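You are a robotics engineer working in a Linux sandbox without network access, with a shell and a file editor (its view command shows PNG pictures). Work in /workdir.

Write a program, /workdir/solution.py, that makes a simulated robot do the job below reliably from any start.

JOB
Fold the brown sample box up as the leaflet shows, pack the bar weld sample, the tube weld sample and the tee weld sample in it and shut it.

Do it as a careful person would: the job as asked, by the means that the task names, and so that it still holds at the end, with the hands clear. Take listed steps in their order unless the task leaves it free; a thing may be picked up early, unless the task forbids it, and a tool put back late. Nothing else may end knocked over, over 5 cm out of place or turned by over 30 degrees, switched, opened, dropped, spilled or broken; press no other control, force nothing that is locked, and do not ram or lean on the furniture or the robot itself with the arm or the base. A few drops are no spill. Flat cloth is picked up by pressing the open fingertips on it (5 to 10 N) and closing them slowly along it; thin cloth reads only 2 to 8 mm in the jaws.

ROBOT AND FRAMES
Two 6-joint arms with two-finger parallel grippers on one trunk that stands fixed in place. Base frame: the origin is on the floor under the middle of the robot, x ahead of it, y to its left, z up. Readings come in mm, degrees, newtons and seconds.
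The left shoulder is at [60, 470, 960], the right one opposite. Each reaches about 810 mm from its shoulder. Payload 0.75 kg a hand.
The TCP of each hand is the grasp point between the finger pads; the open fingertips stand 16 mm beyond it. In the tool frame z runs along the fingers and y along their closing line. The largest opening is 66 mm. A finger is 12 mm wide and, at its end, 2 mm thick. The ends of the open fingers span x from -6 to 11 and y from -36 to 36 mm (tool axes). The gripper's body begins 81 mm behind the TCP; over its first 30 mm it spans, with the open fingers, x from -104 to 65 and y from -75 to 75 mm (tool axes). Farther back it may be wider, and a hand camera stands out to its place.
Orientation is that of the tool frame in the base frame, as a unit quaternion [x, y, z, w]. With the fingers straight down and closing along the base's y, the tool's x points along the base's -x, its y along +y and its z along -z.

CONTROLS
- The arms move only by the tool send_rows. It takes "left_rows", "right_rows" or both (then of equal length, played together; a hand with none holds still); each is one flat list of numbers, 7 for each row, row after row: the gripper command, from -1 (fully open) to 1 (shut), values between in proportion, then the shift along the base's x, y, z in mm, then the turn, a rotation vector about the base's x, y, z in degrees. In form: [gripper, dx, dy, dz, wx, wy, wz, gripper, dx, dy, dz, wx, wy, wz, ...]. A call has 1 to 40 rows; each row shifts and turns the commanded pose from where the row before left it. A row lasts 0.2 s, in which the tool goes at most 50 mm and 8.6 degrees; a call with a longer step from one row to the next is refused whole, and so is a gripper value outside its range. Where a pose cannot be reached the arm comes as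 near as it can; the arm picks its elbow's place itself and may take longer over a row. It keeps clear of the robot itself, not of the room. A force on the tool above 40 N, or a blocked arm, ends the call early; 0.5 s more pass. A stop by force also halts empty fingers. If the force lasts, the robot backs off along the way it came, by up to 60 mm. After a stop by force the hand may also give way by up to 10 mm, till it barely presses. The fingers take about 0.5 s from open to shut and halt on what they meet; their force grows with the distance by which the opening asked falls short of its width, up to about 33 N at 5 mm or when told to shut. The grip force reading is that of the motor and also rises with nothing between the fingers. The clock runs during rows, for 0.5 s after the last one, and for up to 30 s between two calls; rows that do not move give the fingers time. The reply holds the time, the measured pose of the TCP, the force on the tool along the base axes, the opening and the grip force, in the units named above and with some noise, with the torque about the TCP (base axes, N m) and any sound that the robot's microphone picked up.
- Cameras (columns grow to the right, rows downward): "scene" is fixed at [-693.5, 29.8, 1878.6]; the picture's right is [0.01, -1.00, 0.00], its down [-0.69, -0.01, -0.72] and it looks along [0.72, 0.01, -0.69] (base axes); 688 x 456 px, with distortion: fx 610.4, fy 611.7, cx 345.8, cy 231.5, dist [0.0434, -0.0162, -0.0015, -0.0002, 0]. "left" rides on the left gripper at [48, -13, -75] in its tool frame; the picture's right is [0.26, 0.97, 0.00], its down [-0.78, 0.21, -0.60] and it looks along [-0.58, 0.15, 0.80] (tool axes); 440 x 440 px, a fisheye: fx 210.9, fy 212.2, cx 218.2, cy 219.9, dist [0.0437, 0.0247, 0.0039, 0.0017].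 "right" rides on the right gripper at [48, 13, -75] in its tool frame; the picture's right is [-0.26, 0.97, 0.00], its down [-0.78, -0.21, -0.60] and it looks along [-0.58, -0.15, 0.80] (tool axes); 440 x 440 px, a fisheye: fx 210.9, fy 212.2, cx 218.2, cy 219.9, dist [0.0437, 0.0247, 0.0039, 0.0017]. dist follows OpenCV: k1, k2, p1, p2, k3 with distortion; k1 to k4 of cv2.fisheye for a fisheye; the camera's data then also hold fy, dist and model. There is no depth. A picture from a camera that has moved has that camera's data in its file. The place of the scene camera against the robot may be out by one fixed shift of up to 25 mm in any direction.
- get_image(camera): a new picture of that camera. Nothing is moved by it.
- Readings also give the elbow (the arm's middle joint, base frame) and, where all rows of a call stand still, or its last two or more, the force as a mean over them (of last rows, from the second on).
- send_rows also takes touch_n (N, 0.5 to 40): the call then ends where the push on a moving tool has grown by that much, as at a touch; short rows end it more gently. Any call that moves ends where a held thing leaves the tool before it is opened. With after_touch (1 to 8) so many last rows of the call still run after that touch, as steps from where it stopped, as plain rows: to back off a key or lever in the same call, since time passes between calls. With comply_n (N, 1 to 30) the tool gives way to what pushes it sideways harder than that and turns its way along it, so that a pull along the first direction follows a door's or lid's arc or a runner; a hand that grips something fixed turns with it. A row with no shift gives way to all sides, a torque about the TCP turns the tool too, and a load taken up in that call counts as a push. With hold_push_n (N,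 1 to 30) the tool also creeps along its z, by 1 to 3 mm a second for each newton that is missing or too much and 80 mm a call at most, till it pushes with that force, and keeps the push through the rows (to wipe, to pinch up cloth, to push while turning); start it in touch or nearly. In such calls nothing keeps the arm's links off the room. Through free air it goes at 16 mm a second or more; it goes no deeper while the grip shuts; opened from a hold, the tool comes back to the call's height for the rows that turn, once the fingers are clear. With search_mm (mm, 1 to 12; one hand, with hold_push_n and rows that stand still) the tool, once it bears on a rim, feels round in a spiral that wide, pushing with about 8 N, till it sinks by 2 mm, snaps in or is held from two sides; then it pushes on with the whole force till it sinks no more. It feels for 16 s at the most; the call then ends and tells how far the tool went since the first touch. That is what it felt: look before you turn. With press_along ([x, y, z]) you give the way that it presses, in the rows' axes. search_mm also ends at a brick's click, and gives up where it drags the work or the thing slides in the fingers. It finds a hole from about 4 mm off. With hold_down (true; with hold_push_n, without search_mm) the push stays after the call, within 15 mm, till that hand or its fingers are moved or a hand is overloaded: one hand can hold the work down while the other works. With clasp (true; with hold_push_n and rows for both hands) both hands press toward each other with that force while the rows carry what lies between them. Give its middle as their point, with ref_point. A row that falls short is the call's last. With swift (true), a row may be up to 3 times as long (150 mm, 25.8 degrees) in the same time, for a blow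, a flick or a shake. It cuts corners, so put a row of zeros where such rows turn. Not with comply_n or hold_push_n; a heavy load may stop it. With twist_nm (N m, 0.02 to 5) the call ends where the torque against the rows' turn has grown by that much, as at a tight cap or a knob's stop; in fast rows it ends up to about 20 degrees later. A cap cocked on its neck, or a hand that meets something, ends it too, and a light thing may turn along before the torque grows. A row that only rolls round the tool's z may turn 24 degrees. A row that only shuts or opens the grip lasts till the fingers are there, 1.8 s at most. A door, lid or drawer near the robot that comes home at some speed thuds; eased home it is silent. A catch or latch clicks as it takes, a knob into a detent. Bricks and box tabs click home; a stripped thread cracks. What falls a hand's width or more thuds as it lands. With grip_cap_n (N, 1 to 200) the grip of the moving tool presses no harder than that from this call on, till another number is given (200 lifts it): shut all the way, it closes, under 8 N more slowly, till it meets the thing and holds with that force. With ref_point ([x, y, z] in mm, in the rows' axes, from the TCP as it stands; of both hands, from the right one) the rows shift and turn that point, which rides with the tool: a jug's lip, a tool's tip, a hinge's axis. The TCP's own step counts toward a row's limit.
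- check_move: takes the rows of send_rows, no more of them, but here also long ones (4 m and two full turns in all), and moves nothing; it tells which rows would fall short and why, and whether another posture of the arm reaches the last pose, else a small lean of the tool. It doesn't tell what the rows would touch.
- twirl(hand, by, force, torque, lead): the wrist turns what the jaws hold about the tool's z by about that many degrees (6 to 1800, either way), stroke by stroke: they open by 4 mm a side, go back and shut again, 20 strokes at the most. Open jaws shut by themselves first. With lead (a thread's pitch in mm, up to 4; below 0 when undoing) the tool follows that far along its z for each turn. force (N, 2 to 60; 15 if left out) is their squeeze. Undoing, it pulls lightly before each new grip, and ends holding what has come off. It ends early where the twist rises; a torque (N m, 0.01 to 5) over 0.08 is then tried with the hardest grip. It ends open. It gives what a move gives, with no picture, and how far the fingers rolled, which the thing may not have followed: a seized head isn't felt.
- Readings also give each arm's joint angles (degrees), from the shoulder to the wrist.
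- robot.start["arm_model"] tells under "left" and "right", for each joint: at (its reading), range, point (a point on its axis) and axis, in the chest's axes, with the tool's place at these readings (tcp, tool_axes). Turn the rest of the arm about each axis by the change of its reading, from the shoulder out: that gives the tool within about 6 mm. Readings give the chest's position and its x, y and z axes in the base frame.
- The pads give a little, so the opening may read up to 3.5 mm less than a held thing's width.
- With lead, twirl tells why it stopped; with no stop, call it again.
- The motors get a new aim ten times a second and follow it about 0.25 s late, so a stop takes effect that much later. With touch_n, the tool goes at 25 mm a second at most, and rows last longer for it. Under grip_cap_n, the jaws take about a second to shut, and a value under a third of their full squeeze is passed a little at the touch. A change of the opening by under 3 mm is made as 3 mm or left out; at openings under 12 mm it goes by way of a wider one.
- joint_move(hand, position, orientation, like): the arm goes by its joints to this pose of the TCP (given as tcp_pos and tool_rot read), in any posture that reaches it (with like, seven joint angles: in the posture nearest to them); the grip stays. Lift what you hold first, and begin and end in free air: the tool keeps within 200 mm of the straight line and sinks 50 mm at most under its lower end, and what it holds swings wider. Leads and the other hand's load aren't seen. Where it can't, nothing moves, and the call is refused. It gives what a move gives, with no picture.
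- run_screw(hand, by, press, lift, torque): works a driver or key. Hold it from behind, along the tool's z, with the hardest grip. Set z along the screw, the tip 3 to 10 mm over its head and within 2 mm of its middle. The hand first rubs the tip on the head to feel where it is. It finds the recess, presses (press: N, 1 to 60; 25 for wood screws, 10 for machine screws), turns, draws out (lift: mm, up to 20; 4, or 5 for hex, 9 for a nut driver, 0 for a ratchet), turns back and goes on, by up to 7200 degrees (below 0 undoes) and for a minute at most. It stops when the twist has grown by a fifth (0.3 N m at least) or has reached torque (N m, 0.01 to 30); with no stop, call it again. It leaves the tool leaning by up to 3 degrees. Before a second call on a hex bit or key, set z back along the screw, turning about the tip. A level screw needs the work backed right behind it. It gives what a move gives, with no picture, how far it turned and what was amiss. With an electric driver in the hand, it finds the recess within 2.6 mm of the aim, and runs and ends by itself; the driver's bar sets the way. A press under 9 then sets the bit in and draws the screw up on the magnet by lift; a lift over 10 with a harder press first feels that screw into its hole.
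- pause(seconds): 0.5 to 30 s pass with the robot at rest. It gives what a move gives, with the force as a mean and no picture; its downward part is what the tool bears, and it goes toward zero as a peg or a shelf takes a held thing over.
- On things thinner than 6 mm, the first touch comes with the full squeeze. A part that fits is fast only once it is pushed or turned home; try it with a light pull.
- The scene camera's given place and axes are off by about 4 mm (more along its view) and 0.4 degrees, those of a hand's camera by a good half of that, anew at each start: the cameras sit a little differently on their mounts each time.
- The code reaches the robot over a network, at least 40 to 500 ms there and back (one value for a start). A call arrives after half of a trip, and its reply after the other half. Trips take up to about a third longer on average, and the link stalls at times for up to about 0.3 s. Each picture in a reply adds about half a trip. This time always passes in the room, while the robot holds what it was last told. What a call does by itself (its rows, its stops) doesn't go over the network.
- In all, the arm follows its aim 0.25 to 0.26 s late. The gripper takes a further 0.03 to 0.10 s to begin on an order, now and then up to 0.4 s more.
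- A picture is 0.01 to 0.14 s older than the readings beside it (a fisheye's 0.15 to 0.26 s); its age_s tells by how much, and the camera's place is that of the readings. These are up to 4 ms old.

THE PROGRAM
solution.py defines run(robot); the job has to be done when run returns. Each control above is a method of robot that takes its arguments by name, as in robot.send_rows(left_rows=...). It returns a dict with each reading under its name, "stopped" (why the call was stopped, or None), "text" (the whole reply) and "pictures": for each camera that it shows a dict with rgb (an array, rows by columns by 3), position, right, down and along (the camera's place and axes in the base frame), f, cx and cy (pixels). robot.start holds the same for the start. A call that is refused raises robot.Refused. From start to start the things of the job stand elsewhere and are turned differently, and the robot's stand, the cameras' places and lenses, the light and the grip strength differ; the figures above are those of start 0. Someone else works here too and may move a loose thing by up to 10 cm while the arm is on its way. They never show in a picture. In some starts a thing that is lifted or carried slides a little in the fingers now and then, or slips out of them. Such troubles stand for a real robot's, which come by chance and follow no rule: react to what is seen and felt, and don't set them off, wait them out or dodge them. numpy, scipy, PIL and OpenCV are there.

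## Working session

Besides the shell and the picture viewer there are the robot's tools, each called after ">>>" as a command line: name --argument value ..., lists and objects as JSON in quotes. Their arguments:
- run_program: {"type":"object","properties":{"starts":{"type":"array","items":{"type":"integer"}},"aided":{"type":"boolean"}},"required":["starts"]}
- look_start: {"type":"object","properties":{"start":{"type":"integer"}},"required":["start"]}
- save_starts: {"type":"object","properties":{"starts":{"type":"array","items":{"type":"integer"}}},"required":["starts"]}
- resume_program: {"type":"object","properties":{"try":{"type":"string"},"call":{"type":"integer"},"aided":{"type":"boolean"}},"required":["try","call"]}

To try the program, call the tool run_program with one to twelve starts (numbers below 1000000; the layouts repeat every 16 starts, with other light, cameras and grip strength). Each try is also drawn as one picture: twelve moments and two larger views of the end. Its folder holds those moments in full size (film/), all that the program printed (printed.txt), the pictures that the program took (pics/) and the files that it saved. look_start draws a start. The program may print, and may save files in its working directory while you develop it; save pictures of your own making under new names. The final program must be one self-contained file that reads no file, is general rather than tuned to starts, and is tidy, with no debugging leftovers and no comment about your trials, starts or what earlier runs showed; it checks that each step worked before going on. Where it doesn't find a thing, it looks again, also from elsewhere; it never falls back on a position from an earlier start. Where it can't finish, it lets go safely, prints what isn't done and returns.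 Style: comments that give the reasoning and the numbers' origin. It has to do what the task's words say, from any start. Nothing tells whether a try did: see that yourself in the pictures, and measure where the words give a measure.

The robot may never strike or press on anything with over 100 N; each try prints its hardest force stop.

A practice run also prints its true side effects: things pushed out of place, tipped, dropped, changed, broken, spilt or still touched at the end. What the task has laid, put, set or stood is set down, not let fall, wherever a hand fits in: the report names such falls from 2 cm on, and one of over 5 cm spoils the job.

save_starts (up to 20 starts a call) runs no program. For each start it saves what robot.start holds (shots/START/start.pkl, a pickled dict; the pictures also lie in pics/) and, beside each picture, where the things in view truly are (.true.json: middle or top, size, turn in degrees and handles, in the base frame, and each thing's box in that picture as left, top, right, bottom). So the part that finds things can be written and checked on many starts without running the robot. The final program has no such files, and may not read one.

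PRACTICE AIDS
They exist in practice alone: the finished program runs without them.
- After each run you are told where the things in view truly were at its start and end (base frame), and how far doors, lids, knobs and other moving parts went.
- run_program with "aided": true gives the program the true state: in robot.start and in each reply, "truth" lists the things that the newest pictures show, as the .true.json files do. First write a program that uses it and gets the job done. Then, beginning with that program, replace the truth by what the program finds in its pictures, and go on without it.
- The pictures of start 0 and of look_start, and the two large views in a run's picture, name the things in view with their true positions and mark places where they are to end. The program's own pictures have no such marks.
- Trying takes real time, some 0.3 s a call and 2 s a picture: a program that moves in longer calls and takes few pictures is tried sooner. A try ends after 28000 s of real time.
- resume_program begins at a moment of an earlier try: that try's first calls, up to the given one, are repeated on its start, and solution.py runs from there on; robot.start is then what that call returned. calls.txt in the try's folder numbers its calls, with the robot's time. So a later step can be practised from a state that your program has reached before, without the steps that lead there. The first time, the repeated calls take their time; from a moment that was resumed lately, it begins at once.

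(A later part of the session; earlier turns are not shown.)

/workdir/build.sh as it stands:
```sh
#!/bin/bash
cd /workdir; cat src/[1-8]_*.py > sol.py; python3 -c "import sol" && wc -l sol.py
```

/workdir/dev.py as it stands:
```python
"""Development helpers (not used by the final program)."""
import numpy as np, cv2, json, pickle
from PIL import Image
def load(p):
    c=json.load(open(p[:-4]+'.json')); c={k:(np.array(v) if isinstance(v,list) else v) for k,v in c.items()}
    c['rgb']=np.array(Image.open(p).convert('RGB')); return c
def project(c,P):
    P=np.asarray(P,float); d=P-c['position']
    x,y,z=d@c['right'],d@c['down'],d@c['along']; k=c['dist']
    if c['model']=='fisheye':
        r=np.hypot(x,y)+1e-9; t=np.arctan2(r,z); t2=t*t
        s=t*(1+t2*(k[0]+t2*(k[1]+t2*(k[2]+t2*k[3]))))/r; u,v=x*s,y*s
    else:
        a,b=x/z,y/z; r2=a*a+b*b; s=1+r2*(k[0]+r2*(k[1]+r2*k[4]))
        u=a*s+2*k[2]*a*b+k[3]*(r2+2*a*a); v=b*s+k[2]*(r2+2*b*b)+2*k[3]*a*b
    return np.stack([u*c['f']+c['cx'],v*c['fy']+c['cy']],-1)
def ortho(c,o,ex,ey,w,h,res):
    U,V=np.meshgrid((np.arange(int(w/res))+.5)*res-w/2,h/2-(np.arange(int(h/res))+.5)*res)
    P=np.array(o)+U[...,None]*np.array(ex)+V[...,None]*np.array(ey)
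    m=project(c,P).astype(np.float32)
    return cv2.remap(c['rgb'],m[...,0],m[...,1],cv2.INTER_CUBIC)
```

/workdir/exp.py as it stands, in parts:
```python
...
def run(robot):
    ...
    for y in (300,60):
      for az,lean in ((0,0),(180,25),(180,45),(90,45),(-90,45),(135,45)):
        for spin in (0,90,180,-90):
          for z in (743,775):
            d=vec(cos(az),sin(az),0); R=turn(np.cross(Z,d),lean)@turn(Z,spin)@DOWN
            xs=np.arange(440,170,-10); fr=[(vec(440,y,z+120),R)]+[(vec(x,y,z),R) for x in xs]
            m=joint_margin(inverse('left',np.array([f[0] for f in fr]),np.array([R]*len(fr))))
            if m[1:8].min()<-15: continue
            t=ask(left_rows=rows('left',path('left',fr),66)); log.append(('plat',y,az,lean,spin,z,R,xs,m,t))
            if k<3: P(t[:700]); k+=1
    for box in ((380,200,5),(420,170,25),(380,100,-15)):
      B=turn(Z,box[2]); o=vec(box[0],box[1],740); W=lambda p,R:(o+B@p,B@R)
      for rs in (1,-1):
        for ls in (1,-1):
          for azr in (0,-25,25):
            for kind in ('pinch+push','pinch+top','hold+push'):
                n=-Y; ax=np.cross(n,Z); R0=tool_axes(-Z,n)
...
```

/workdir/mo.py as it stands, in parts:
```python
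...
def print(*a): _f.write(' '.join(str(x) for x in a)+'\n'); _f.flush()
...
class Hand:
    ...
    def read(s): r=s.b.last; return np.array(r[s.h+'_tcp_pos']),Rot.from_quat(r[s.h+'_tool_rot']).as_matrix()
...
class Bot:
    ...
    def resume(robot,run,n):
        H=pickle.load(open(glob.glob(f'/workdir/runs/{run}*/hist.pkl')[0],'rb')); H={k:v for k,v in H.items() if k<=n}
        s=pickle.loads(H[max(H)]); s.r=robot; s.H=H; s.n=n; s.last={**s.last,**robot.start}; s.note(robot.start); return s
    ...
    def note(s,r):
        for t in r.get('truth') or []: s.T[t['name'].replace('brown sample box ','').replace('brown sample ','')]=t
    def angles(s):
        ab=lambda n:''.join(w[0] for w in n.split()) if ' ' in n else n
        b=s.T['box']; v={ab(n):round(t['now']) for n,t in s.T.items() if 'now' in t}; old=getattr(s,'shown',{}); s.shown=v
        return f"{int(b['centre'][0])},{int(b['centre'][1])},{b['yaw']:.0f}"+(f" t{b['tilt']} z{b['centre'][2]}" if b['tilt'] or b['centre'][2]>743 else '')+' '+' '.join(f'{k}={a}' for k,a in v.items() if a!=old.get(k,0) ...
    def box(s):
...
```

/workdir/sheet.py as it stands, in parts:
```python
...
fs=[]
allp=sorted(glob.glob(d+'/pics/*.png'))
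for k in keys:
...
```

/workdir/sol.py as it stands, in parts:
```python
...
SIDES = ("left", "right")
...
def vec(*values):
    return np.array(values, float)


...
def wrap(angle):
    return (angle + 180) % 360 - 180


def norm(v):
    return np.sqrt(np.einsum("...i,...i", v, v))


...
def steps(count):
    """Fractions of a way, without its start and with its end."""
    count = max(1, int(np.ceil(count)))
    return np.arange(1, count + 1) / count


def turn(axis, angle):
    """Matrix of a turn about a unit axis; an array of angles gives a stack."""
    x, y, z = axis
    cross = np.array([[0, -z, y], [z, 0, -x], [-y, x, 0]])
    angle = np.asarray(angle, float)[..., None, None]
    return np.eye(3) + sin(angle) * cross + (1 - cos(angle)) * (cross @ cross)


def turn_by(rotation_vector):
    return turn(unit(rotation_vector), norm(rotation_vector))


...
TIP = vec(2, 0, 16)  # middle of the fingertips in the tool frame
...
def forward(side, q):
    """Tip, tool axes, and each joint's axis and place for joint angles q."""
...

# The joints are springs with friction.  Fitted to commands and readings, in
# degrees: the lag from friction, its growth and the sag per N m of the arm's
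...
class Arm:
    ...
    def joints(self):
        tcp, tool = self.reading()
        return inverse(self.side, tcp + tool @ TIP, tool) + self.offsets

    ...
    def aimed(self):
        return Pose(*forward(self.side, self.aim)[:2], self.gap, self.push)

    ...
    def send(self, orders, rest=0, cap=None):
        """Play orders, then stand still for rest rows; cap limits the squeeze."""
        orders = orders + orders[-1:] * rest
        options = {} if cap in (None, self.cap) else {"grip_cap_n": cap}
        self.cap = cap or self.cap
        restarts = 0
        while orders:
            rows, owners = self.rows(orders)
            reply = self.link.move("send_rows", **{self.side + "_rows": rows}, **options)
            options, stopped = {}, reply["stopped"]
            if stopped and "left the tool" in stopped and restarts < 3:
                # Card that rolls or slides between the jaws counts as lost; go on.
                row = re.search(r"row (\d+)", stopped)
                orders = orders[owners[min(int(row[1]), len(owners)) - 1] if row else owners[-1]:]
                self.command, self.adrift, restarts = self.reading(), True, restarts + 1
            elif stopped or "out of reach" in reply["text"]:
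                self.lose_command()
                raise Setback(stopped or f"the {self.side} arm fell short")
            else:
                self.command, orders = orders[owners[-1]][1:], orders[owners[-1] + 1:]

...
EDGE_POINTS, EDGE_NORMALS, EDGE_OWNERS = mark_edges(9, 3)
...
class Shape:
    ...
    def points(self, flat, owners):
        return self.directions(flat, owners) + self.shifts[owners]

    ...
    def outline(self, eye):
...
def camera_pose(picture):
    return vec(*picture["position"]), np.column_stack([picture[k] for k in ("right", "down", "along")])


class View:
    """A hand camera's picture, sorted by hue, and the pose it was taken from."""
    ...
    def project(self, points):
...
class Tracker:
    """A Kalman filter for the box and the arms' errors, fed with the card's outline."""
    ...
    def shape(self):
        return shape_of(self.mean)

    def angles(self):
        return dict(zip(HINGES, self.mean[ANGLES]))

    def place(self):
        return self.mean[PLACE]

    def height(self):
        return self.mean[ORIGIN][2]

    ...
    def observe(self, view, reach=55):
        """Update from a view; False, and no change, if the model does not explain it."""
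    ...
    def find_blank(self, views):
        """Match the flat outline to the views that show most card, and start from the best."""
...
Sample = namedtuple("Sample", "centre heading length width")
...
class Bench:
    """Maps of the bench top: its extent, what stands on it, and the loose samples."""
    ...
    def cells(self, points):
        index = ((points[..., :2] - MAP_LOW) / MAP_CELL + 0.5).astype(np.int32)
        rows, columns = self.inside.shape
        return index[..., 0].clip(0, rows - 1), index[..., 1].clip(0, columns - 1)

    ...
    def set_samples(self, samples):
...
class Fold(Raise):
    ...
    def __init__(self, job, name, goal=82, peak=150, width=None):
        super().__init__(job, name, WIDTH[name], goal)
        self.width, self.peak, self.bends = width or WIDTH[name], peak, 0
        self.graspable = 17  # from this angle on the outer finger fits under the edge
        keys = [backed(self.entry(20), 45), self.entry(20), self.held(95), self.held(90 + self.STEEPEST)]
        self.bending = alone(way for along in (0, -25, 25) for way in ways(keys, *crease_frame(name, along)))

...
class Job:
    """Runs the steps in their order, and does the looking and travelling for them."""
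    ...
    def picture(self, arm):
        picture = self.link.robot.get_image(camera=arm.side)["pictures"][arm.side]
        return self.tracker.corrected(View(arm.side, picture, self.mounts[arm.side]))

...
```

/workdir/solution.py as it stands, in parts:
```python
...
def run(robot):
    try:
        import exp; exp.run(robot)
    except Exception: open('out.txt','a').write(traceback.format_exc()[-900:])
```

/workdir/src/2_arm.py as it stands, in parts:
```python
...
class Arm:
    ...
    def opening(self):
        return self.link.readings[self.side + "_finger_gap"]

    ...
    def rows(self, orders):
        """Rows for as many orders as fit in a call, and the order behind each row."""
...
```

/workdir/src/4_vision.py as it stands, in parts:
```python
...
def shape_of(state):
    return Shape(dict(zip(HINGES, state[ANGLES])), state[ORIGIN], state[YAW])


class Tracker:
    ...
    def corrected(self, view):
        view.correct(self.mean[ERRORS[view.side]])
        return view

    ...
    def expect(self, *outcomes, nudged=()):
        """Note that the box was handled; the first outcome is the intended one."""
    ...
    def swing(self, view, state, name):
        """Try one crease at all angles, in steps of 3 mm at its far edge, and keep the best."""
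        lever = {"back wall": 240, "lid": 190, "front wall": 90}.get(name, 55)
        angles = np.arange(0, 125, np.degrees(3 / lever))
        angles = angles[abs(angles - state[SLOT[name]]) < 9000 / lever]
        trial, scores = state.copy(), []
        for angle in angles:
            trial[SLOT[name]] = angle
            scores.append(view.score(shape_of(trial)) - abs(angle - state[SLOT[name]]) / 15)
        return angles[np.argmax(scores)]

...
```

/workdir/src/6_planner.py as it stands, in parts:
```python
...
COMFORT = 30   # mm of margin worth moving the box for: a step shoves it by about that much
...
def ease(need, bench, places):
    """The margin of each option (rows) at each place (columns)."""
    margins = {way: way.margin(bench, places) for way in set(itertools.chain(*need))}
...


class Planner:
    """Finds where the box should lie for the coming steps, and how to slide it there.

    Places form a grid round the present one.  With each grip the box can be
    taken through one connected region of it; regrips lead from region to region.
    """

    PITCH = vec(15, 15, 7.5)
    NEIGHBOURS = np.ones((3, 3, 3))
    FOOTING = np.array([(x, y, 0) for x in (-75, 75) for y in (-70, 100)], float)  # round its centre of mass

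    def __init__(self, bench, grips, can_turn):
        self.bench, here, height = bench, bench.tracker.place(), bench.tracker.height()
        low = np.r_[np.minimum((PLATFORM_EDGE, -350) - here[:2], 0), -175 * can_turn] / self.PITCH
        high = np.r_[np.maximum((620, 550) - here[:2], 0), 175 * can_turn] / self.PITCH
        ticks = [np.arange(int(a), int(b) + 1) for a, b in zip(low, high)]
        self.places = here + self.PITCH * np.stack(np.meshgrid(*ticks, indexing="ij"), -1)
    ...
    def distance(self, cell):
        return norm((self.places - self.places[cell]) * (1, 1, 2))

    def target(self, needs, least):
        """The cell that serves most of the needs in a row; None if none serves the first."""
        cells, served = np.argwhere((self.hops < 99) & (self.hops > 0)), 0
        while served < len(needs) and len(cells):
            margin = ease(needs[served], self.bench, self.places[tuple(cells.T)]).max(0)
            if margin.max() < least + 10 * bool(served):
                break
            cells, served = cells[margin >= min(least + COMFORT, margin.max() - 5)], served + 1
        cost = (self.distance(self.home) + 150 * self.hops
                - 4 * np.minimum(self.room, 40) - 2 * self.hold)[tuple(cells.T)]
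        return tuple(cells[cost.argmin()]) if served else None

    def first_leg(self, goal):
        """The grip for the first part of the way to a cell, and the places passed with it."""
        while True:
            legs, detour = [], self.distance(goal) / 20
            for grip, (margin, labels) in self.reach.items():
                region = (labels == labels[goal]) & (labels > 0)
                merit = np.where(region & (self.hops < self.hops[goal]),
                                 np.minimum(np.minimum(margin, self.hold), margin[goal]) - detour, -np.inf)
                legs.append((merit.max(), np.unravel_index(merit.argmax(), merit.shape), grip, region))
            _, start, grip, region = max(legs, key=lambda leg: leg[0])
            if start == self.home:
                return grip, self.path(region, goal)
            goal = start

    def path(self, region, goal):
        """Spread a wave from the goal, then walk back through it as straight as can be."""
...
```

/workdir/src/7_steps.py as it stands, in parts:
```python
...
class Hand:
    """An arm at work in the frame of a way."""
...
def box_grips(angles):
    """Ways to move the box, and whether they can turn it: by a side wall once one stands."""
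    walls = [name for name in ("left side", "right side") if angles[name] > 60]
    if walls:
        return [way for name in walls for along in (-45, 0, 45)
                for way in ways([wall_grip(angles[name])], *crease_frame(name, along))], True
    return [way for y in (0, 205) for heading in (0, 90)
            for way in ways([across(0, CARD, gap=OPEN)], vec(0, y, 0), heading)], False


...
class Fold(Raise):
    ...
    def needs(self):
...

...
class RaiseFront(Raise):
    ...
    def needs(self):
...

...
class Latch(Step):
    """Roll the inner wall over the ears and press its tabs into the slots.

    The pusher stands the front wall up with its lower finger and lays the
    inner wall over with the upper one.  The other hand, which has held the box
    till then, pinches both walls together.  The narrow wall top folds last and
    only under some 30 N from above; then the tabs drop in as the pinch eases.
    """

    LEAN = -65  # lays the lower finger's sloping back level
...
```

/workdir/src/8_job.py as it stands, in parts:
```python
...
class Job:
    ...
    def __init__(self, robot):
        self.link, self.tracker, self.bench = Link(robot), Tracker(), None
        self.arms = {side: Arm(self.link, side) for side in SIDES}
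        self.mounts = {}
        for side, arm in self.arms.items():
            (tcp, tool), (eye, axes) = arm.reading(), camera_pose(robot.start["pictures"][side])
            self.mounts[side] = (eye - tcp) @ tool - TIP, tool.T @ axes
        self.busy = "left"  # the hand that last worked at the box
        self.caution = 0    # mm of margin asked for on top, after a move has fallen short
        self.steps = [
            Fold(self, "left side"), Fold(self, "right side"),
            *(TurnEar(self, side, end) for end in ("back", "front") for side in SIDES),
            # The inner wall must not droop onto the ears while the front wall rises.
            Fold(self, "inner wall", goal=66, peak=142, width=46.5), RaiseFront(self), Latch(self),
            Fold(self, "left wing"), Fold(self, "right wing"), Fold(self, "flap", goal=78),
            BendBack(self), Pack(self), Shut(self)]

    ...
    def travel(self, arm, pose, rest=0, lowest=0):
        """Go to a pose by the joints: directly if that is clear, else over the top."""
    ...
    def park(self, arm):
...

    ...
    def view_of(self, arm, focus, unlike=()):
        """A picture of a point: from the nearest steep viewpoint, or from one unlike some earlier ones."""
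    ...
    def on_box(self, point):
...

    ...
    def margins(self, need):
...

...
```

```bash
cd /workdir; cat > tv.py <<'E'
import glob,pickle,time,sys,json
from sol import *
from dev import load
np.set_printoptions(suppress=True,precision=1,linewidth=200)
def mounts(start):
    m={}
    for side in SIDES:
        tool=Rotation.from_quat(start[side+'_tool_rot']).as_matrix(); tcp=vec(*start[side+'_tcp_pos']); eye,axes=camera_pose(start['pictures'][side]); m[side]=(eye-tcp)@tool-TIP,tool.T@axes
    return m
def draw(view,shape,sc=1):
    im=view.rgb.copy(); o=shape.outline(view.eye)
    if sc!=1: im=cv2.resize(im,None,fx=sc,fy=sc,interpolation=cv2.INTER_CUBIC)
    for p,b in zip((view.project(o.points)+.5)*sc-.5,o.on_bench): cv2.circle(im,(int(round(p[0])),int(round(p[1]))),1 if sc>1 else 0,(0,255,0) if b else (255,0,255),-1)
    return im
def mkview(f,m):
    c=load(f); side=f.split('_')[-1][:-4]; v=View(side,c,m[side]); v.rgb=c['rgb']; return v
def benchmap(b,T=None):
    im=np.zeros((*b.inside.shape,3),np.uint8); im[b.inside>0]=(60,80,140); im[b.standing<0]=(255,255,255); im[b.loose<0]=(255,255,0)
    i,j=b.cells(b.tracker.shape().points(EDGE_POINTS,EDGE_OWNERS)); im[i,j]=(255,150,0); im[(190-60)//5]=(0,255,255)
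    return np.ascontiguousarray(im[::-1,::-1])
def save(tiles,cols):
    from PIL import Image
    tiles=tiles+[tiles[0]*0]*(-len(tiles)%cols); Image.fromarray(np.vstack([np.hstack(tiles[i:i+cols]) for i in range(0,len(tiles),cols)])).save('/workdir/v/a.png')
if __name__=='__main__':
  tiles=[]
  for s in (3,4,5,7,10,13):
    d=f'runs/017_start{s}'; start,L,P=pickle.load(open(d+'/log.pkl','rb')); m=mounts(start); T=P[-1][4]
    views=[mkview(f,m) for f in sorted(glob.glob(d+'/pics/*t.png'))]; t=Tracker(); t0=time.time(); v0=t.find_blank(views); t1=time.time()
    ok=[t.observe(v,30) for v in views if v is not v0]; t2=time.time(); b=Bench(t,views); t3=time.time()
    print(s,bool(v0),''.join('.x'[not o] for o in ok),t.place()-[*T['box']['centre'][:2],T['box']['yaw']],f'{t.height():.1f} times {t1-t0:.1f} {t2-t1:.1f} {t3-t2:.1f}',t.mean[:6],t.mean[12:18])
    for k in b.samples:
        n,x=min(((n,x) for n,x in T.items() if 'weld' in n),key=lambda a:norm(k.centre-a[1]['centre'][:2])); print('   ',n[:4],k.centre-x['centre'][:2],f"{(k.heading-x['yaw']+90)%180-90:.0f} {k.length:.0f}x{k.width:.0f}",end='')
    print(); tiles.append(benchmap(b))
  save(tiles,3)
E
python3 tv.py
```

```text
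3 True ................... [-6.3  0.8  0.3] 739.4 times 0.4 0.5 0.5 [ 1.5 -0.1  0.2 -3.3  1.9  2.3] [ 0.8 -0.1  0.4 -1.8  0.8 -0.9]
    tube [-6.6  4. ] 2 96x23    tube [26.  13.1] -21 123x55    bar  [-5.4  2.5] -2 70x50
4 True .x................x [0.5 2.8 0.3] 741.0 times 0.4 0.5 0.5 [ 0.3 -0.1  0.   0.4  0.2  4.4] [ 0.1 -0.7  0.2  0.9 -0.7  4.8]
    bar  [2.1 4.1] -1 80x30
5 True ................... [-5.  -1.2  0.1] 737.3 times 0.4 0.5 0.5 [-0.4  0.4  0.   1.1  1.3 -0.6] [ 1.   0.7 -0.1 -2.9  0.9  0.5]
    tube [-3.5 -1.6] -0 82x24    bar  [-2.7 -3. ] 0 75x29
7 True ................... [-1.   9.1  0.8] 740.9 times 0.4 0.5 0.5 [-0.4  0.4 -0.4  3.9  2.6 -0.5] [ 1.3  0.1 -0.3 -0.9 -1.9  3. ]
    bar  [298.8 532.6] -19 64x39    tube [5.1 6. ] 1 85x28    bar  [4.8 9.8] 1 76x33    tee  [ 1.3 10.5] 2 73x41
10 True .x................x [-2.1  1.6  0.6] 740.0 times 0.4 0.5 0.5 [ 0.2 -0.  -0.  -0.2  0.8  0.3] [ 0.5 -0.2  0.5 -1.2 -0.2 -1.1]
    tube [-2.   1.3] -2 94x25    tee  [-10.8   0.9] 7 77x39    bar  [-2.9  3.5] -3 73x41
13 True ................... [-0.7 -1.8 -0.3] 741.8 times 0.4 0.5 0.5 [-0.3 -0.4  0.1 -0.3 -0.7 -2.1] [-1.7 -0.2 -0.   3.1  1.6  0.1]
    bar  [-4.1 -0.4] 0 74x31    tube [-3.5  1.1] -3 89x28
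```

View /workdir/v/a.png

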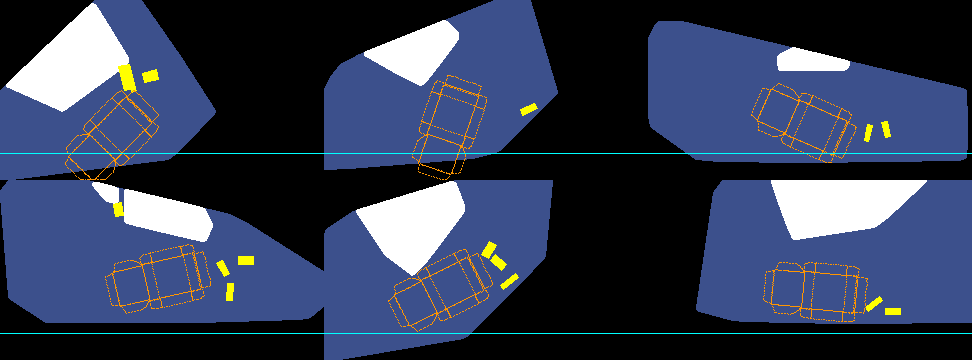

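```bash
cd /workdir; cat > tv2.py <<'E'
import os,re; from tv import *
os.chdir('/tmp'); import mo; os.chdir('/workdir')
NAME=lambda n:n.replace('lid wing','wing').replace('lid flap','flap')
start=pickle.load(open('shots/1/start.pkl','rb')); m=mounts(start); rng=np.random.default_rng(0); data=[]
for r in range(20,48):
    d=f'runs/{r:03d}_start1'
    if not os.path.exists(d+'/hist.pkl'): continue
    H=pickle.load(open(d+'/hist.pkl','rb')); P=re.findall(r'(\d+) PIC (\w+)',open(d+'/out.txt').read()); F=sorted(glob.glob(d+'/pics/*.png'))
    for (n,c),f in zip(P[::-1],F[::-1]):
        if c not in f: print('mismatch',f); break
        if c!='scene':
            b=pickle.loads(H[int(n)]); data.append((f,b.T))
pickle.dump(data,open('/tmp/close.pkl','wb')); print(len(data))
E
python3 tv2.py; cat > tv3.py <<'E'
from tv import *
NAME=lambda n:n.replace('lid wing','wing').replace('lid flap','flap')
m=mounts(pickle.load(open('shots/1/start.pkl','rb'))); rng=np.random.default_rng(0); tiles=[]
for f,T in sorted(pickle.load(open('/tmp/close.pkl','rb')),key=lambda a:a[0]):
    v=mkview(f,m); ang={NAME(n):x['now'] for n,x in T.items() if 'now' in x}
    t=Tracker(); t.mean[:6]=[.65,-.34,.38,-1.53,-.71,-.46]; t.mean[12:18]=[.97,.02,.1,-2.31,-1.49,-1.93]; t.cov[:24,:24]*=.1; t.cov[26,26]=1
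    t.corrected(v)
    if v.tip[2]<810 or T['box']['tilt']>3: continue
    true=vec(*T['box']['centre'][:2],T['box']['yaw']); t.mean[PLACE]=true+rng.uniform(-1,1,3)*(30,30,4)
    for n in HINGES: t.mean[SLOT[n]]=ang[n]; t.cov[SLOT[n],SLOT[n]]=(2 if abs(ang[n])>3 else .5)**2
    r=int(f[5:8]); name='right side' if r<22 else 'inner wall' if r<24 else 'front wall' if r<41 else 'left wing' if r<42 else 'right wing' if r<43 else 'flap' if r<44 else 'back wall'
    t.expect({name:ang[name]+rng.choice([-25,25])}); t0=time.time(); sc,(h,mi,sh),su,st,sp=t.fit(v,t.outcomes[0],55)
    e=st[ANGLES]-[ang[n] for n in HINGES]; k=abs(e).argmax()
    print(f[5:8],f[-13:-4],f'z{v.tip[2]-740:.0f} h{h} m{mi} su{su:.0f}',st[PLACE]-true,name,f'{ang[name]:.0f} e{e[HINGES.index(name)]:.0f} worst {HINGES[k]} {e[k]:.0f} {time.time()-t0:.1f}s')
    tiles.append(draw(v,shape_of(st)))
save([cv2.resize(t,None,fx=.7,fy=.7,interpolation=cv2.INTER_AREA) for t in tiles[::max(1,len(tiles)//12)][:12]],4)
E
python3 tv3.py
```

```text
92Traceback (most recent call last):
  File "/workdir/tv3.py", line 10, in <module>
    for n in HINGES: t.mean[SLOT[n]]=ang[n]; t.cov[SLOT[n],SLOT[n]]=(2 if abs(ang[n])>3 else .5)**2
                                     ~~~^^^
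KeyError: 'flap'
```

```bash
cd /workdir; sed -i "s/ang={NAME(n):x\['now'\] for n,x in T.items() if 'now' in x}/ang=dict.fromkeys(HINGES,0)|{NAME(n):x['now'] for n,x in T.items() if 'now' in x}/" tv3.py; python3 tv3.py | sed -e 's/\[ */[/g; s/  */ /g'
```

```text
021 /137_left z81 h21 m3 su1 [-3.8 -2.2 0.3] right side 83 e-7 worst right side -7 0.1s
021 /147_left z78 h86 m5 su3 [4.1 -1.2 0. ] right side 83 e-27 worst right side -27 0.1s
022 /165_left z78 h37 m19 su1 [1. -0.3 0.8] inner wall 0 e3 worst inner wall 3 0.1s
022 /177_left z71 h142 m3 su3 [0. 0.3 -0.4] inner wall 0 e0 worst left front ear 2 0.1s
022 /188_left z74 h45 m7 su1 [-0. -2.4 0.3] inner wall 0 e-2 worst inner wall -2 0.1s
022 /216_left z73 h90 m0 su2 [-0.3 -0.2 -0.3] inner wall 0 e-4 worst inner wall -4 0.1s
022 /225_left z74 h90 m0 su2 [1.1 0.8 -0.3] inner wall 5 e-4 worst inner wall -4 0.1s
022 /235_left z73 h93 m0 su3 [-0.1 1.6 0.3] inner wall 6 e-4 worst inner wall -4 0.1s
023 /257_left z93 h64 m0 su4 [-3.4 2.4 0.6] inner wall 28 e-4 worst inner wall -4 0.1s
023 /287_left z78 h75 m2 su2 [0.6 -2. -0.4] inner wall 87 e1 worst left side 1 0.1s
024 /302_left z85 h83 m2 su4 [0.1 -1.3 0.2] front wall 19 e-2 worst front wall -2 0.1s
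024 /316_left z86 h28 m71 su1 [0.9 -21. 0. ] front wall 43 e26 worst front wall 26 0.1s
024 /330_left z87 h57 m16 su4 [0.1 -1.4 0.7] front wall 65 e-0 worst front wall -0 0.1s
025 /333_left z89 h34 m27 su5 [0.1 -19.1 -0. ] front wall 57 e18 worst front wall 18 0.1s
026 /332_left z93 h69 m1 su4 [1.6 -3.2 -0. ] front wall 51 e1 worst front wall 1 0.1s
029 386_right z82 h59 m3 su1 [-0.2 -24.7 -0.1] front wall 52 e26 worst front wall 26 0.1s
031 /259_left z90 h76 m0 su4 [0.4 -1.7 0.4] front wall -0 e1 worst inner wall -1 0.1s
031 /289_left z80 h87 m4 su3 [0.5 -2.3 -0.1] front wall -0 e0 worst left side 1 0.1s
031 /300_left z82 h70 m6 su3 [-0.1 -0.3 0.3] front wall -0 e0 worst inner wall 1 0.1s
031 /310_left z78 h74 m1 su3 [1.2 0.2 -0. ] front wall -0 e0 worst wall top -1 0.1s
032 /264_left z90 h67 m1 su6 [-1.7 -1.5 -0. ] front wall -0 e1 worst inner wall -1 0.1s
032 /283_left z84 h25 m54 su0 [8. -10.9 0.1] front wall -0 e27 worst front wall 27 0.1s
034 /265_left z91 h70 m2 su4 [-0.7 -0.3 0.3] front wall -0 e0 worst inner wall -1 0.1s
041 /399_left z188 h114 m1 su1 [-0.5 -0.4 0.3] left wing 0 e24 worst left wing 24 0.1s
041 /401_left z188 h114 m0 su2 [-0.1 -0.1 0.4] left wing 0 e24 worst left wing 24 0.1s
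041 /413_left z86 h235 m0 su2 [3.7 3. 0.6] left wing 20 e-1 worst wall top -1 0.1s
041 /427_left z86 h232 m1 su3 [-0.2 3.9 0.6] left wing 40 e-1 worst wall top -1 0.1s
042 /431_left z87 h232 m0 su2 [2.2 3.1 0.5] right wing 0 e0 worst wall top -1 0.1s
042 /467_left z83 h114 m5 su2 [-0.3 3.6 0.5] right wing 9 e-6 worst right wing -6 0.1s
042 /480_left z94 h120 m2 su2 [-1.2 3.2 0.4] right wing 25 e-3 worst right wing -3 0.1s
042 /494_left z84 h104 m6 su3 [-1.5 5.2 -0. ] right wing 40 e-3 worst right wing -3 0.1s
043 /524_left z73 h74 m6 su1 [1.5 3.3 -0.2] flap 0 e-0 worst right wing -1 0.1s
043 /525_left z74 h75 m6 su1 [1.3 2.1 -0.1] flap 0 e-0 worst right wing -1 0.1s
043 /540_left z91 h34 m1 su0 [2.2 -2.8 0.5] flap 19 e2 worst flap 2 0.1s
043 /552_left z86 h42 m0 su1 [-2.2 0.4 0.1] flap 33 e2 worst flap 2 0.1s
043 /575_left z71 h19 m5 su1 [-2.5 8.2 -1.6] flap 80 e26 worst flap 26 0.1s
045 620_right z139 h36 m0 su5 [5.4 2.4 0.2] back wall 38 e25 worst back wall 25 0.2s
045 631_right z136 h79 m3 su5 [0.3 -5.2 -0.4] back wall 38 e-1 worst right front ear -3 0.1s
045 635_right z89 h0 m0 su0 [3.6 -12.7 -0.7] back wall 38 e-25 worst back wall -25 0.1s
045 646_right z135 h96 m9 su13 [-2. -8.1 -0.3] back wall 38 e1 worst front wall 5 0.2s
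045 648_right z93 h0 m0 su0 [3.2 5.6 2.8] back wall 38 e25 worst back wall 25 0.2s
045 660_right z139 h77 m4 su1 [2.2 -4.5 -0.3] back wall 38 e-0 worst right wing -1 0.1s
046 666_right z90 h0 m0 su0 [19.4 -5.1 2.6] back wall 38 e-25 worst back wall -25 0.1s
046 677_right z138 h101 m3 su4 [5.8 -7.6 0.4] back wall 38 e-1 worst front wall 3 0.1s
046 /693_left z93 h6 m6 su1 [15.7 46.2 -7.2] back wall 32 e47 worst back wall 47 0.2s
046 /696_left z70 h1 m18 su0 [22.1 -24.6 -1. ] back wall 21 e5 worst back wall 5 0.1s
046 /706_left z141 h96 m1 su1 [-0.1 -0. 0.4] back wall 22 e-0 worst right side 1 0.2s
047 /701_left z106 h53 m84 su18 [35.8 36.8 -0.3] back wall 90 e10 worst back wall 10 0.1s
047 /704_left z76 h0 m126 su1 [10.1 7. -0.5] back wall 90 e8 worst back wall 8 0.1s
047 /715_left z136 h64 m5 su10 [-5.6 -2.4 -0.1] back wall 87 e6 worst back wall 6 0.1s
```

```bash
cd /workdir; cat > fk.py <<'E'
"""dry run of planner and steps on saved bench maps (dev only)"""
import sys,traceback,os; from tv import *; import sol
def truth(s):
    T={}
    for f in glob.glob(f'/workdir/shots/{s}/pics/*.true.json'):
        for t in json.load(open(f))['things']: T[t['name']]=t
    return T
class Fake:
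    class Refused(Exception): pass
    def __init__(s,n): s.start=pickle.load(open(f'/workdir/shots/{n}/start.pkl','rb')); s.r=dict(s.start); s.r['text']=''; s.t=0; s.n=0
    def rep(s,dt): s.t+=dt+.3; s.n+=1; return dict(s.r)
    def joint_move(s,hand,position,orientation,like): return s.rep(1)
    def pause(s,seconds): return s.rep(seconds)
    def send_rows(s,grip_cap_n=None,**kw):
        (k,rows),=kw.items(); h=k[:-5]; rows=np.reshape(rows,(-1,7)); assert len(rows)<=40 and norm(rows[:,1:4]).max()<=50 and norm(rows[:,4:]).max()<=8.6
        p=vec(*s.r[h+'_tcp_pos']); R=Rotation.from_quat(s.r[h+'_tool_rot']).as_matrix()
        for r in rows: p=p+r[1:4]; R=turn_by(r[4:])@R
        s.r[h+'_tcp_pos']=p; s.r[h+'_tool_rot']=Rotation.from_matrix(R).as_quat(); s.r[h+'_finger_gap']=max(33*(1-r[0]),s.grip); return s.rep(.5+.2*len(rows))
    grip=2
def dry(n,verbose=True,seed=0):
    rng=np.random.default_rng(seed); rb=Fake(n); j=Job(rb); T=truth(n); b=T['brown sample box']; j.tracker.mean[PLACE]=*b['centre'][:2],b['yaw']; log=[]
    j.bench=Bench.__new__(Bench); j.bench.tracker=j.tracker; j.bench.inside,j.bench.standing=pickle.load(open(f'/workdir/maps/{n}.pkl','rb'))
    j.bench.set_samples([Sample(vec(*t['centre'][:2]),t['yaw'],t['size'][0]+6,t['size'][1]+8) for k,t in T.items() if 'weld' in k])
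    j.survey=lambda:[j.park(a) for a in j.arms.values()]; j.confirm=lambda a:None; j.picture=lambda a:None; j.bench.spot_samples=lambda v:j.bench.samples; j.samples_in_tray=lambda:[]
    def look(f): j.view_of(j.arms[j.busy],j.on_box(f)); j.tracker.outcomes=[{}]; j.tracker.mean[PLACE]+=rng.normal(size=3)*(3,3,.7)
    j.look=look; Arm.trim=lambda s,t=0:None; fs=Job.finish_step; P=Planner.first_leg; A=Job.arrange
    def leg(s,goal):
        g,p=P(s,goal); log.append(f'>{g.side[0]}({p[-1][0]:.0f},{p[-1][1]:.0f},{p[-1][2]:.0f})'); return g,p
    def arrange(need,park=True):
        hs=A(j,need,park); log.append(''.join(h.arm.side[0] for h in hs)+f'{j.margins(need).max():.0f}'); return hs
    def step(st):
        rb.grip=10 if isinstance(st,(Latch,Pack)) else 2; log.append('|'+''.join(w[0] for w in getattr(st,'name',type(st).__name__).split())); fs(j,st)
    Planner.first_leg=leg; j.finish_step=step; j.arrange=arrange; sol.print=lambda s:log.append('!'+s[:110]); t0=time.time()
    try: j.run()
    except Exception: log.append(traceback.format_exc()[-700:])
    Planner.first_leg=P; print(n,f'{rb.t:.0f}s {rb.n}c cpu{time.time()-t0:.0f}',' '.join(log)); return j
if __name__=='__main__':
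    for n in sys.argv[1:]: dry(int(n))
E
mkdir -p maps; python3 - <<'E'
from tv import *
for s in (3,4,5,7,10,13):
    d=f'runs/017_start{s}'; start,L,P=pickle.load(open(d+'/log.pkl','rb')); m=mounts(start)
    views=[mkview(f,m) for f in sorted(glob.glob(d+'/pics/*t.png'))]; t=Tracker(); v0=t.find_blank(views); ok=[t.observe(v,30) for v in views if v is not v0]; b=Bench(t,views)
    pickle.dump((b.inside,b.standing),open(f'maps/{s}.pkl','wb'))
E
export OMP_NUM_THREADS=1; python3 fk.py 13
```

```text
13 410s 178c cpu10 |ls >l(487,219,-5) l35 l16 |rs >l(507,295,123) l54 l43 |lbe lr11 |rbe lr12 |lfe >l(424,292,152) lr33 |rfe lr43 |iw l86 l69 |fw l90 l92 |L >l(429,124,-4) !To roll the inner wall over and latch it: the jaws did not get the side wall; looking again. >l(428,158,-10) !To roll the inner wall over and latch it: the jaws did not get the side wall; looking again. >l(434,147,-10) !To roll the inner wall over and latch it: the jaws did not get the side wall; looking again. >l(430,147,-10) !To roll the inner wall over and latch it: the jaws did not get the side wall; looking again. !Stopped: it did not work in 4 tries. Not done: roll the inner wall over and latch it; fold up the left wing; f
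```

```bash
cd /workdir; python3 - <<'E'
p='/workdir/src/6_planner.py'; s=open(p).read()
a=s.index('    def target(self'); b=s.index('    def first_leg')
s=s[:a]+'''    def target(self, needs, least):
        """The cell for the first need that leaves least to do for the later ones, or None."""
        cells = np.argwhere((self.hops < 99) & (self.hops > 0))
        margin = ease(needs[0], self.bench, self.places[tuple(cells.T)]).max(0)
        if not (margin >= least).any():
            return None
        fit = cells[margin >= np.clip(margin.max() - 8, least, least + COMFORT)]
        fit = fit[::len(fit) // 400 + 1]
        # Work back from the last need over a sample of the places.  Costs are in mm of travel.
        places = self.places[tuple(np.r_[fit, cells[::len(cells) // 800 + 1]].T)]
        moves = self.REGRIP + norm((places[:, None] - places) * self.METRIC)
        cost = np.zeros(len(places))
        for need in needs[:0:-1]:
            cost += np.clip(COMFORT - ease(need, self.bench, places).max(0), 0, 60) ** 2 / 8
            cost = np.minimum(cost, (moves + cost).min(1))
        now = self.distance(self.home) + self.REGRIP * self.hops - 3 * np.minimum(self.room, 40) - 2 * self.hold
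        return tuple(fit[(cost[:len(fit)] + now[tuple(fit.T)]).argmin()])

'''+s[b:]
s=s.replace('''    NEIGHBOURS = np.ones''','''    METRIC, REGRIP = vec(1, 1, 2.5), 150  # a degree, and a new grip, in mm of travel
    NEIGHBOURS = np.ones''').replace("self.places[cell]) * (1, 1, 2))","self.places[cell]) * self.METRIC)")
open(p,'w').write(s)
p='/workdir/fk.py'; s=open(p).read()
s=s.replace("j.look=look;","j.look=look; Hand.check_grip=lambda s,w:None;")
open(p,'w').write(s)
E
./build.sh; export OMP_NUM_THREADS=1; (python3 fk.py 13 5 7 > /tmp/a.txt &  python3 fk.py 3 4 10 > /tmp/b.txt; wait); cat /tmp/a.txt /tmp/b.txt
```

```text
1976 sol.py
13 811s 338c cpu21 |ls >l(472,189,-5) l35 l3 |rs >l(387,205,25) l69 l26 |lbe >l(419,216,-6) lr35 |rbe lr34 |lfe lr24 |rfe >l(349,246,-6) lr33 |iw l56 l13 |fw l54 l55 |L rl19 |lw >l(374,237,-33) l51 l29 |rw l32 >l(367,126,7) l36 |f l42 l44 |B >l(441,145,-6) l36 |P >l(393,89,-21) r42 r43 r27 |S lr23 !The box is folded, packed and shut.
5 856s 352c cpu23 |ls >l(474,434,-24) l39 l15 |rs l28 >l(385,343,29) l41 |lbe >l(421,236,5) lr34 |rbe lr15 |lfe >l(429,162,-10) lr32 |rfe >l(348,250,-3) lr34 |iw l52 >l(412,262,-23) l41 |fw l79 l81 |L >l(357,242,1) rl36 |lw >l(370,285,-29) l47 l30 |rw l34 >l(425,181,18) l38 |f l34 l38 |B l5 |P >l(359,109,-10) r33 r29 r13 |S lr27 !The box is folded, packed and shut.
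7 847s 348c cpu22 |ls >l(474,196,12) l45 l12 |rs >l(434,227,42) l79 l37 |lbe lr16 |rbe lr21 |lfe >l(441,194,-11) lr43 |rfe >l(351,238,-4) lr41 |iw l56 >l(438,267,-18) l27 |fw l85 l83 |L >l(436,124,-8) rl40 |lw l38 >l(565,197,45) l33 |rw l63 l57 |f l34 l12 |B >l(410,90,-34) l34 |P r27 r28 r27 |S >l(407,99,-26) lr33 !The box is folded, packed and shut.
3 931s 375c cpu16 |ls >l(381,114,45) l44 l1 |rs l8 >l(367,128,90) l53 |lbe rl9 |rbe >l(359,159,14) lr40 |lfe lr12 |rfe >l(303,231,-1) lr36 |iw l38 l3 |fw l33 l34 |L >l(352,128,2) rl36 |lw >r(519,12,55) l31 >r(352,85,130) >l(396,186,147) r17 |rw >l(354,-4,12) l31 l15 |f l29 l12 |B >l(450,147,156) l22 |P l83 l80 >l(417,93,181) r35 |S >l(338,107,353) lr25 !The box is folded, packed and shut.
4 827s 334c cpu13 |ls l81 l51 |rs l33 >l(370,236,86) l45 |lbe >l(359,233,168) lr36 |rbe >l(358,175,10) lr37 |lfe lr13 |rfe >l(347,262,-5) lr38 |iw l53 l25 |fw l52 l53 |L rl20 |lw >l(522,193,73) l34 l13 |rw l51 l35 |f >l(378,128,-0) l42 l48 |B l11 |P l79 r57 >l(344,103,-13) r33 |S lr30 !The box is folded, packed and shut.
10 935s 376c cpu20 |ls l63 >l(448,223,26) l13 |rs >l(348,239,4) l38 l6 |lbe >l(365,250,153) >l(336,358,183) lr36 |rbe >l(373,356,190) lr17 |lfe >l(307,429,182) lr-5 |rfe >l(412,234,26) >l(341,276,12) lr38 |iw l35 >l(335,301,-2) l40 |fw l43 l44 |L rl7 |lw >l(521,206,90) l35 l21 |rw l41 l32 |f >l(459,123,25) l36 l18 |B >l(427,301,169) l29 |P l99 l85 l84 |S >l(345,168,-3) lr35 !The box is folded, packed and shut.
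```

```bash
cd /workdir; cat > dv.py <<'E'
"""Development harness: logs against the truth, saves states for resume. Not part of the final program."""
import os; os.environ['OMP_NUM_THREADS']=os.environ['OPENBLAS_NUM_THREADS']='1'
import pickle,glob,traceback,time,sys,numpy as np,cv2
cv2.setNumThreads(1)
import sol; from sol import *
OUT=open('out.txt','w'); TR=open('trace.txt','w')
def say(*a): print(*a,file=OUT,flush=True); print('#',*a,file=TR,flush=True)
NAME=lambda n:n.replace('brown sample box ','').replace('brown sample ','').replace('lid wing','wing').replace('lid flap','flap')
AB=lambda n:''.join(w[0] for w in n.split()) if ' ' in n else n
f0=lambda v:','.join(f'{x:.0f}' for x in v); f1=lambda v:','.join(f'{x:.1f}' for x in v)
class Proxy:
    def __init__(s,r): s.r=r; s.start=r.start; s.Refused=r.Refused; s.n=0; s.T={}; s.shown={}; s.job=None; s.time=0; s.note(r.start); s.pics=[]
    def note(s,r):
        s.time=r.get('time',s.time)
        for t in r.get('truth') or []: s.T[NAME(t['name'])]=t
    def true(s): return {n:t['now'] for n,t in s.T.items() if 'now' in t}
    def place(s): b=s.T['box']; return vec(*b['centre'][:2],b['yaw'])
    def diff(s):
        if 'box' not in s.T: return ''
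        v={AB(n):round(a) for n,a in s.true().items()}; b=s.T['box']; v['@']=f0(s.place())+(f"t{b['tilt']}" if b['tilt'] else '')
        v.update({n[:3]:f0([*t['centre'],t['yaw']]) for n,t in s.T.items() if 'weld' in n or n=='leaflet'})
        ch={k:a for k,a in v.items() if (a!=s.shown.get(k) if isinstance(a,str) else abs(a-s.shown.get(k,0))>1)}; s.shown.update(ch)
        return ' '.join(f'{k}={a}' for k,a in ch.items())
    def __getattr__(s,f):
        def call(**kw):
            r=getattr(s.r,f)(**kw); s.n+=1; s.note(r); fr=sys._getframe(1); names=[]
            while fr and len(names)<2:
                if fr.f_code.co_name not in ('move','send','play','wait','picture','w','call'): names.append(fr.f_code.co_name+(f':{fr.f_lineno}' if not names else ''))
                fr=fr.f_back
            L=f'{s.n} '+names[0]
            if f=='send_rows':
                h='left' if 'left_rows' in kw else 'right'; a=s.job.arms[h]; s.job.link.readings=r; B=turn(Z,s.job.tracker.place()[2])
                L+=f" {h[0]} e{f0((forward(h,a.joints())[0]-a.aimed().tip)@B)} F{f0(vec(*r[h+'_wrist_force'])@B)} g{r[h+'_finger_gap']}"
            if f=='get_image': s.pics.append((s.n,kw['camera'],r['pictures'][kw['camera']],dict(s.T),pickle.dumps(s.job.tracker.__dict__))); L+=f' pic{len(s.pics)-1}'
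            ex=[l[:170] for l in r['text'].split('\n') if l.startswith('heard') or 'out of reach' in l]+([r['stopped'][:80]] if r['stopped'] else [])
            print(L,*ex,s.diff(),file=TR,flush=True)
            if ex and not(r['stopped'] and 'left the tool' in r['stopped']): print(' ',s.n,*ex,file=OUT,flush=True)
            return r
        return call
def wrapm(cls,name,before=None,after=None):
    f=getattr(cls,name)
    def w(self,*a,**k):
        if before: before(self,*a)
        r=f(self,*a,**k)
        if after: after(self,r,*a)
        return r
    setattr(cls,name,w)
KEEP=('tries','bends','graspable','packed','start')
def run(robot):
    P=Proxy(robot); S={}; resumed=robot.start['time']>0.5
    if resumed:
        d=open('/workdir/cfg.txt').read().split(); old={}
        for f in [f for k in d for f in glob.glob(f'/workdir/runs/{k}*/states.pkl')]: old.update({(f,n):v for n,v in pickle.load(open(f,'rb')).items()})
        key=min(old,key=lambda k:abs(old[k]['time']-robot.start['time'])+norm(vec(*old[k]['readings']['left_tcp_pos'])-robot.start['left_tcp_pos'])); st=old[key]; P.start=st['start']; P.n=key[1]; P.T={**st['T'],**P.T}; say('resume',key,st['time'],robot.start['time'])
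    job=P.job=Job(P); total=len(job.steps); start=P.start
    def dump():
        pickle.dump(S,open('states.pkl','wb')); pickle.dump((job.mounts,P.pics),open('pics.pkl','wb'))
    def errs():
        if 'box' not in P.T: return f'@{f0(job.tracker.place())} '+' '.join(f'{AB(n)}={a:.0f}' for n,a in job.tracker.angles().items() if abs(a)>5)
        e=job.tracker.place()-P.place(); e[2]=wrap(e[2]); e[:2]=e[:2]@turn(Z,P.place()[2])[:2,:2]; A=job.tracker.angles(); st=job.steps[0] if job.steps else None
        mine=[getattr(st,'name','')]+{Latch:['front wall','wall top','inner wall'],BendBack:['back wall'],Shut:['back wall','lid']}.get(type(st),[])
        return f'@{f0(P.place())} e{f0(e)} '+' '.join(f'{AB(n)}={a:.0f}({A[n]-a:+.0f})' for n,a in P.true().items() if n in mine or abs(A[n]-a)>7)
    def save(step):
        if hasattr(sol,'STOP') and sol.STOP(step): raise KeyboardInterrupt
        S[P.n]=dict(time=P.time,T=dict(P.T),start={**start,'pictures':{k:{**v,'rgb':0} for k,v in start['pictures'].items()}},readings={k:v for k,v in job.link.readings.items() if k!='pictures'},tracker=pickle.dumps(job.tracker.__dict__),
            bench=(job.bench.inside.astype('f2'),job.bench.standing.astype('f2'),[tuple(x) for x in job.bench.samples]),arms=pickle.dumps({h:{k:v for k,v in a.__dict__.items() if k!='link'} for h,a in job.arms.items()}),busy=job.busy,left=len(job.steps),
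            step={k:(v-1 if k=='tries' else pickle.loads(pickle.dumps(v))) for k,v in step.__dict__.items() if k in KEEP}); dump()
        say(f"[{P.n}] {P.time:.0f}s {AB(getattr(step,'name',type(step).__name__))}#{step.tries}")
    for cls in (Fold,RaiseFront,TurnEar,Latch,BendBack,Pack,Shut): wrapm(cls,'act',before=save)
    wrapm(Job,'look',after=lambda s,r,*a:say('  look',P.n,errs()))
    wrapm(Job,'confirm',after=lambda s,r,*a:print('#  confirm',errs(),file=TR,flush=True))
    wrapm(Tracker,'observe',after=lambda s,r,v,*a:r or say('  unexplained',P.n,a))
    wrapm(Planner,'first_leg',after=lambda s,r,*a:say(f'  move {r[0].side[0]} {f0(job.tracker.place())} > {f0(r[1][-1])}'))
    wrapm(Job,'arrange',after=lambda s,r,need,*a:print('#  hands',[(h.arm.side[0],f0(h.way.origin),int(h.way.flip[0])) for h in r],f'{s.margins(need).max():.0f}',file=TR,flush=True))
    def surveyed(s,r):
        say('survey',P.n,errs(),f'h{s.tracker.height():.1f}',f1(s.arms['left'].offsets),f1(s.arms['right'].offsets),[f0([*k.centre,k.heading,k.length,k.width]) for k in s.bench.samples],[n[:3]+f0([*t['centre'][:2],t['yaw']]) for n,t in P.T.items() if 'weld' in n])
    wrapm(Job,'survey',after=surveyed); sol.print=lambda t:(say('!',P.n,t),print(t))
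    if resumed:
        job.tracker.__dict__.update(pickle.loads(st['tracker'])); b=job.bench=Bench.__new__(Bench); b.tracker=job.tracker; b.inside,b.standing=(x.astype('f4') for x in st['bench'][:2]); b.set_samples([Sample(*x) for x in st['bench'][2]])
        for h,d in pickle.loads(st['arms']).items(): job.arms[h].__dict__.update(d)
        job.link.readings=st['readings']; job.busy=st['busy']; job.steps=job.steps[-st['left']:]; job.steps[0].__dict__.update(st['step']); job.survey=lambda:None
    if os.path.exists('/workdir/tweak.py'): exec(open('/workdir/tweak.py').read(),{**vars(sol),'sol':sol,'job':job,'P':P,'say':say})
    try: job.run()
    except KeyboardInterrupt: say('stop')
    except Exception: say(traceback.format_exc()[-900:])
    finally: dump(); say('end',P.n,f'{P.time:.0f}s cpu{time.process_time():.0f}',' '.join(f'{AB(n)}={a:.0f}' for n,a in P.true().items()))
E
cat > solution.py <<'E'
import sys; sys.path.insert(0,'/workdir')
def run(robot):
    import dv; dv.run(robot)
E
cp solution.py stub.py
cat > tweak.py <<'E'
sol.STOP=lambda step: isinstance(step,TurnEar) and 'front' in step.name
E
cat > o <<'E'
#!/bin/bash
for d in /workdir/runs/$1*/; do echo "== $(basename $d)"; cat $d/${2:-out}.txt; done
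E
python3 -c "import os; os.chdir('/tmp'); import sys; sys.path.insert(0,'/workdir'); import dv"
```

```text
(no output)
```

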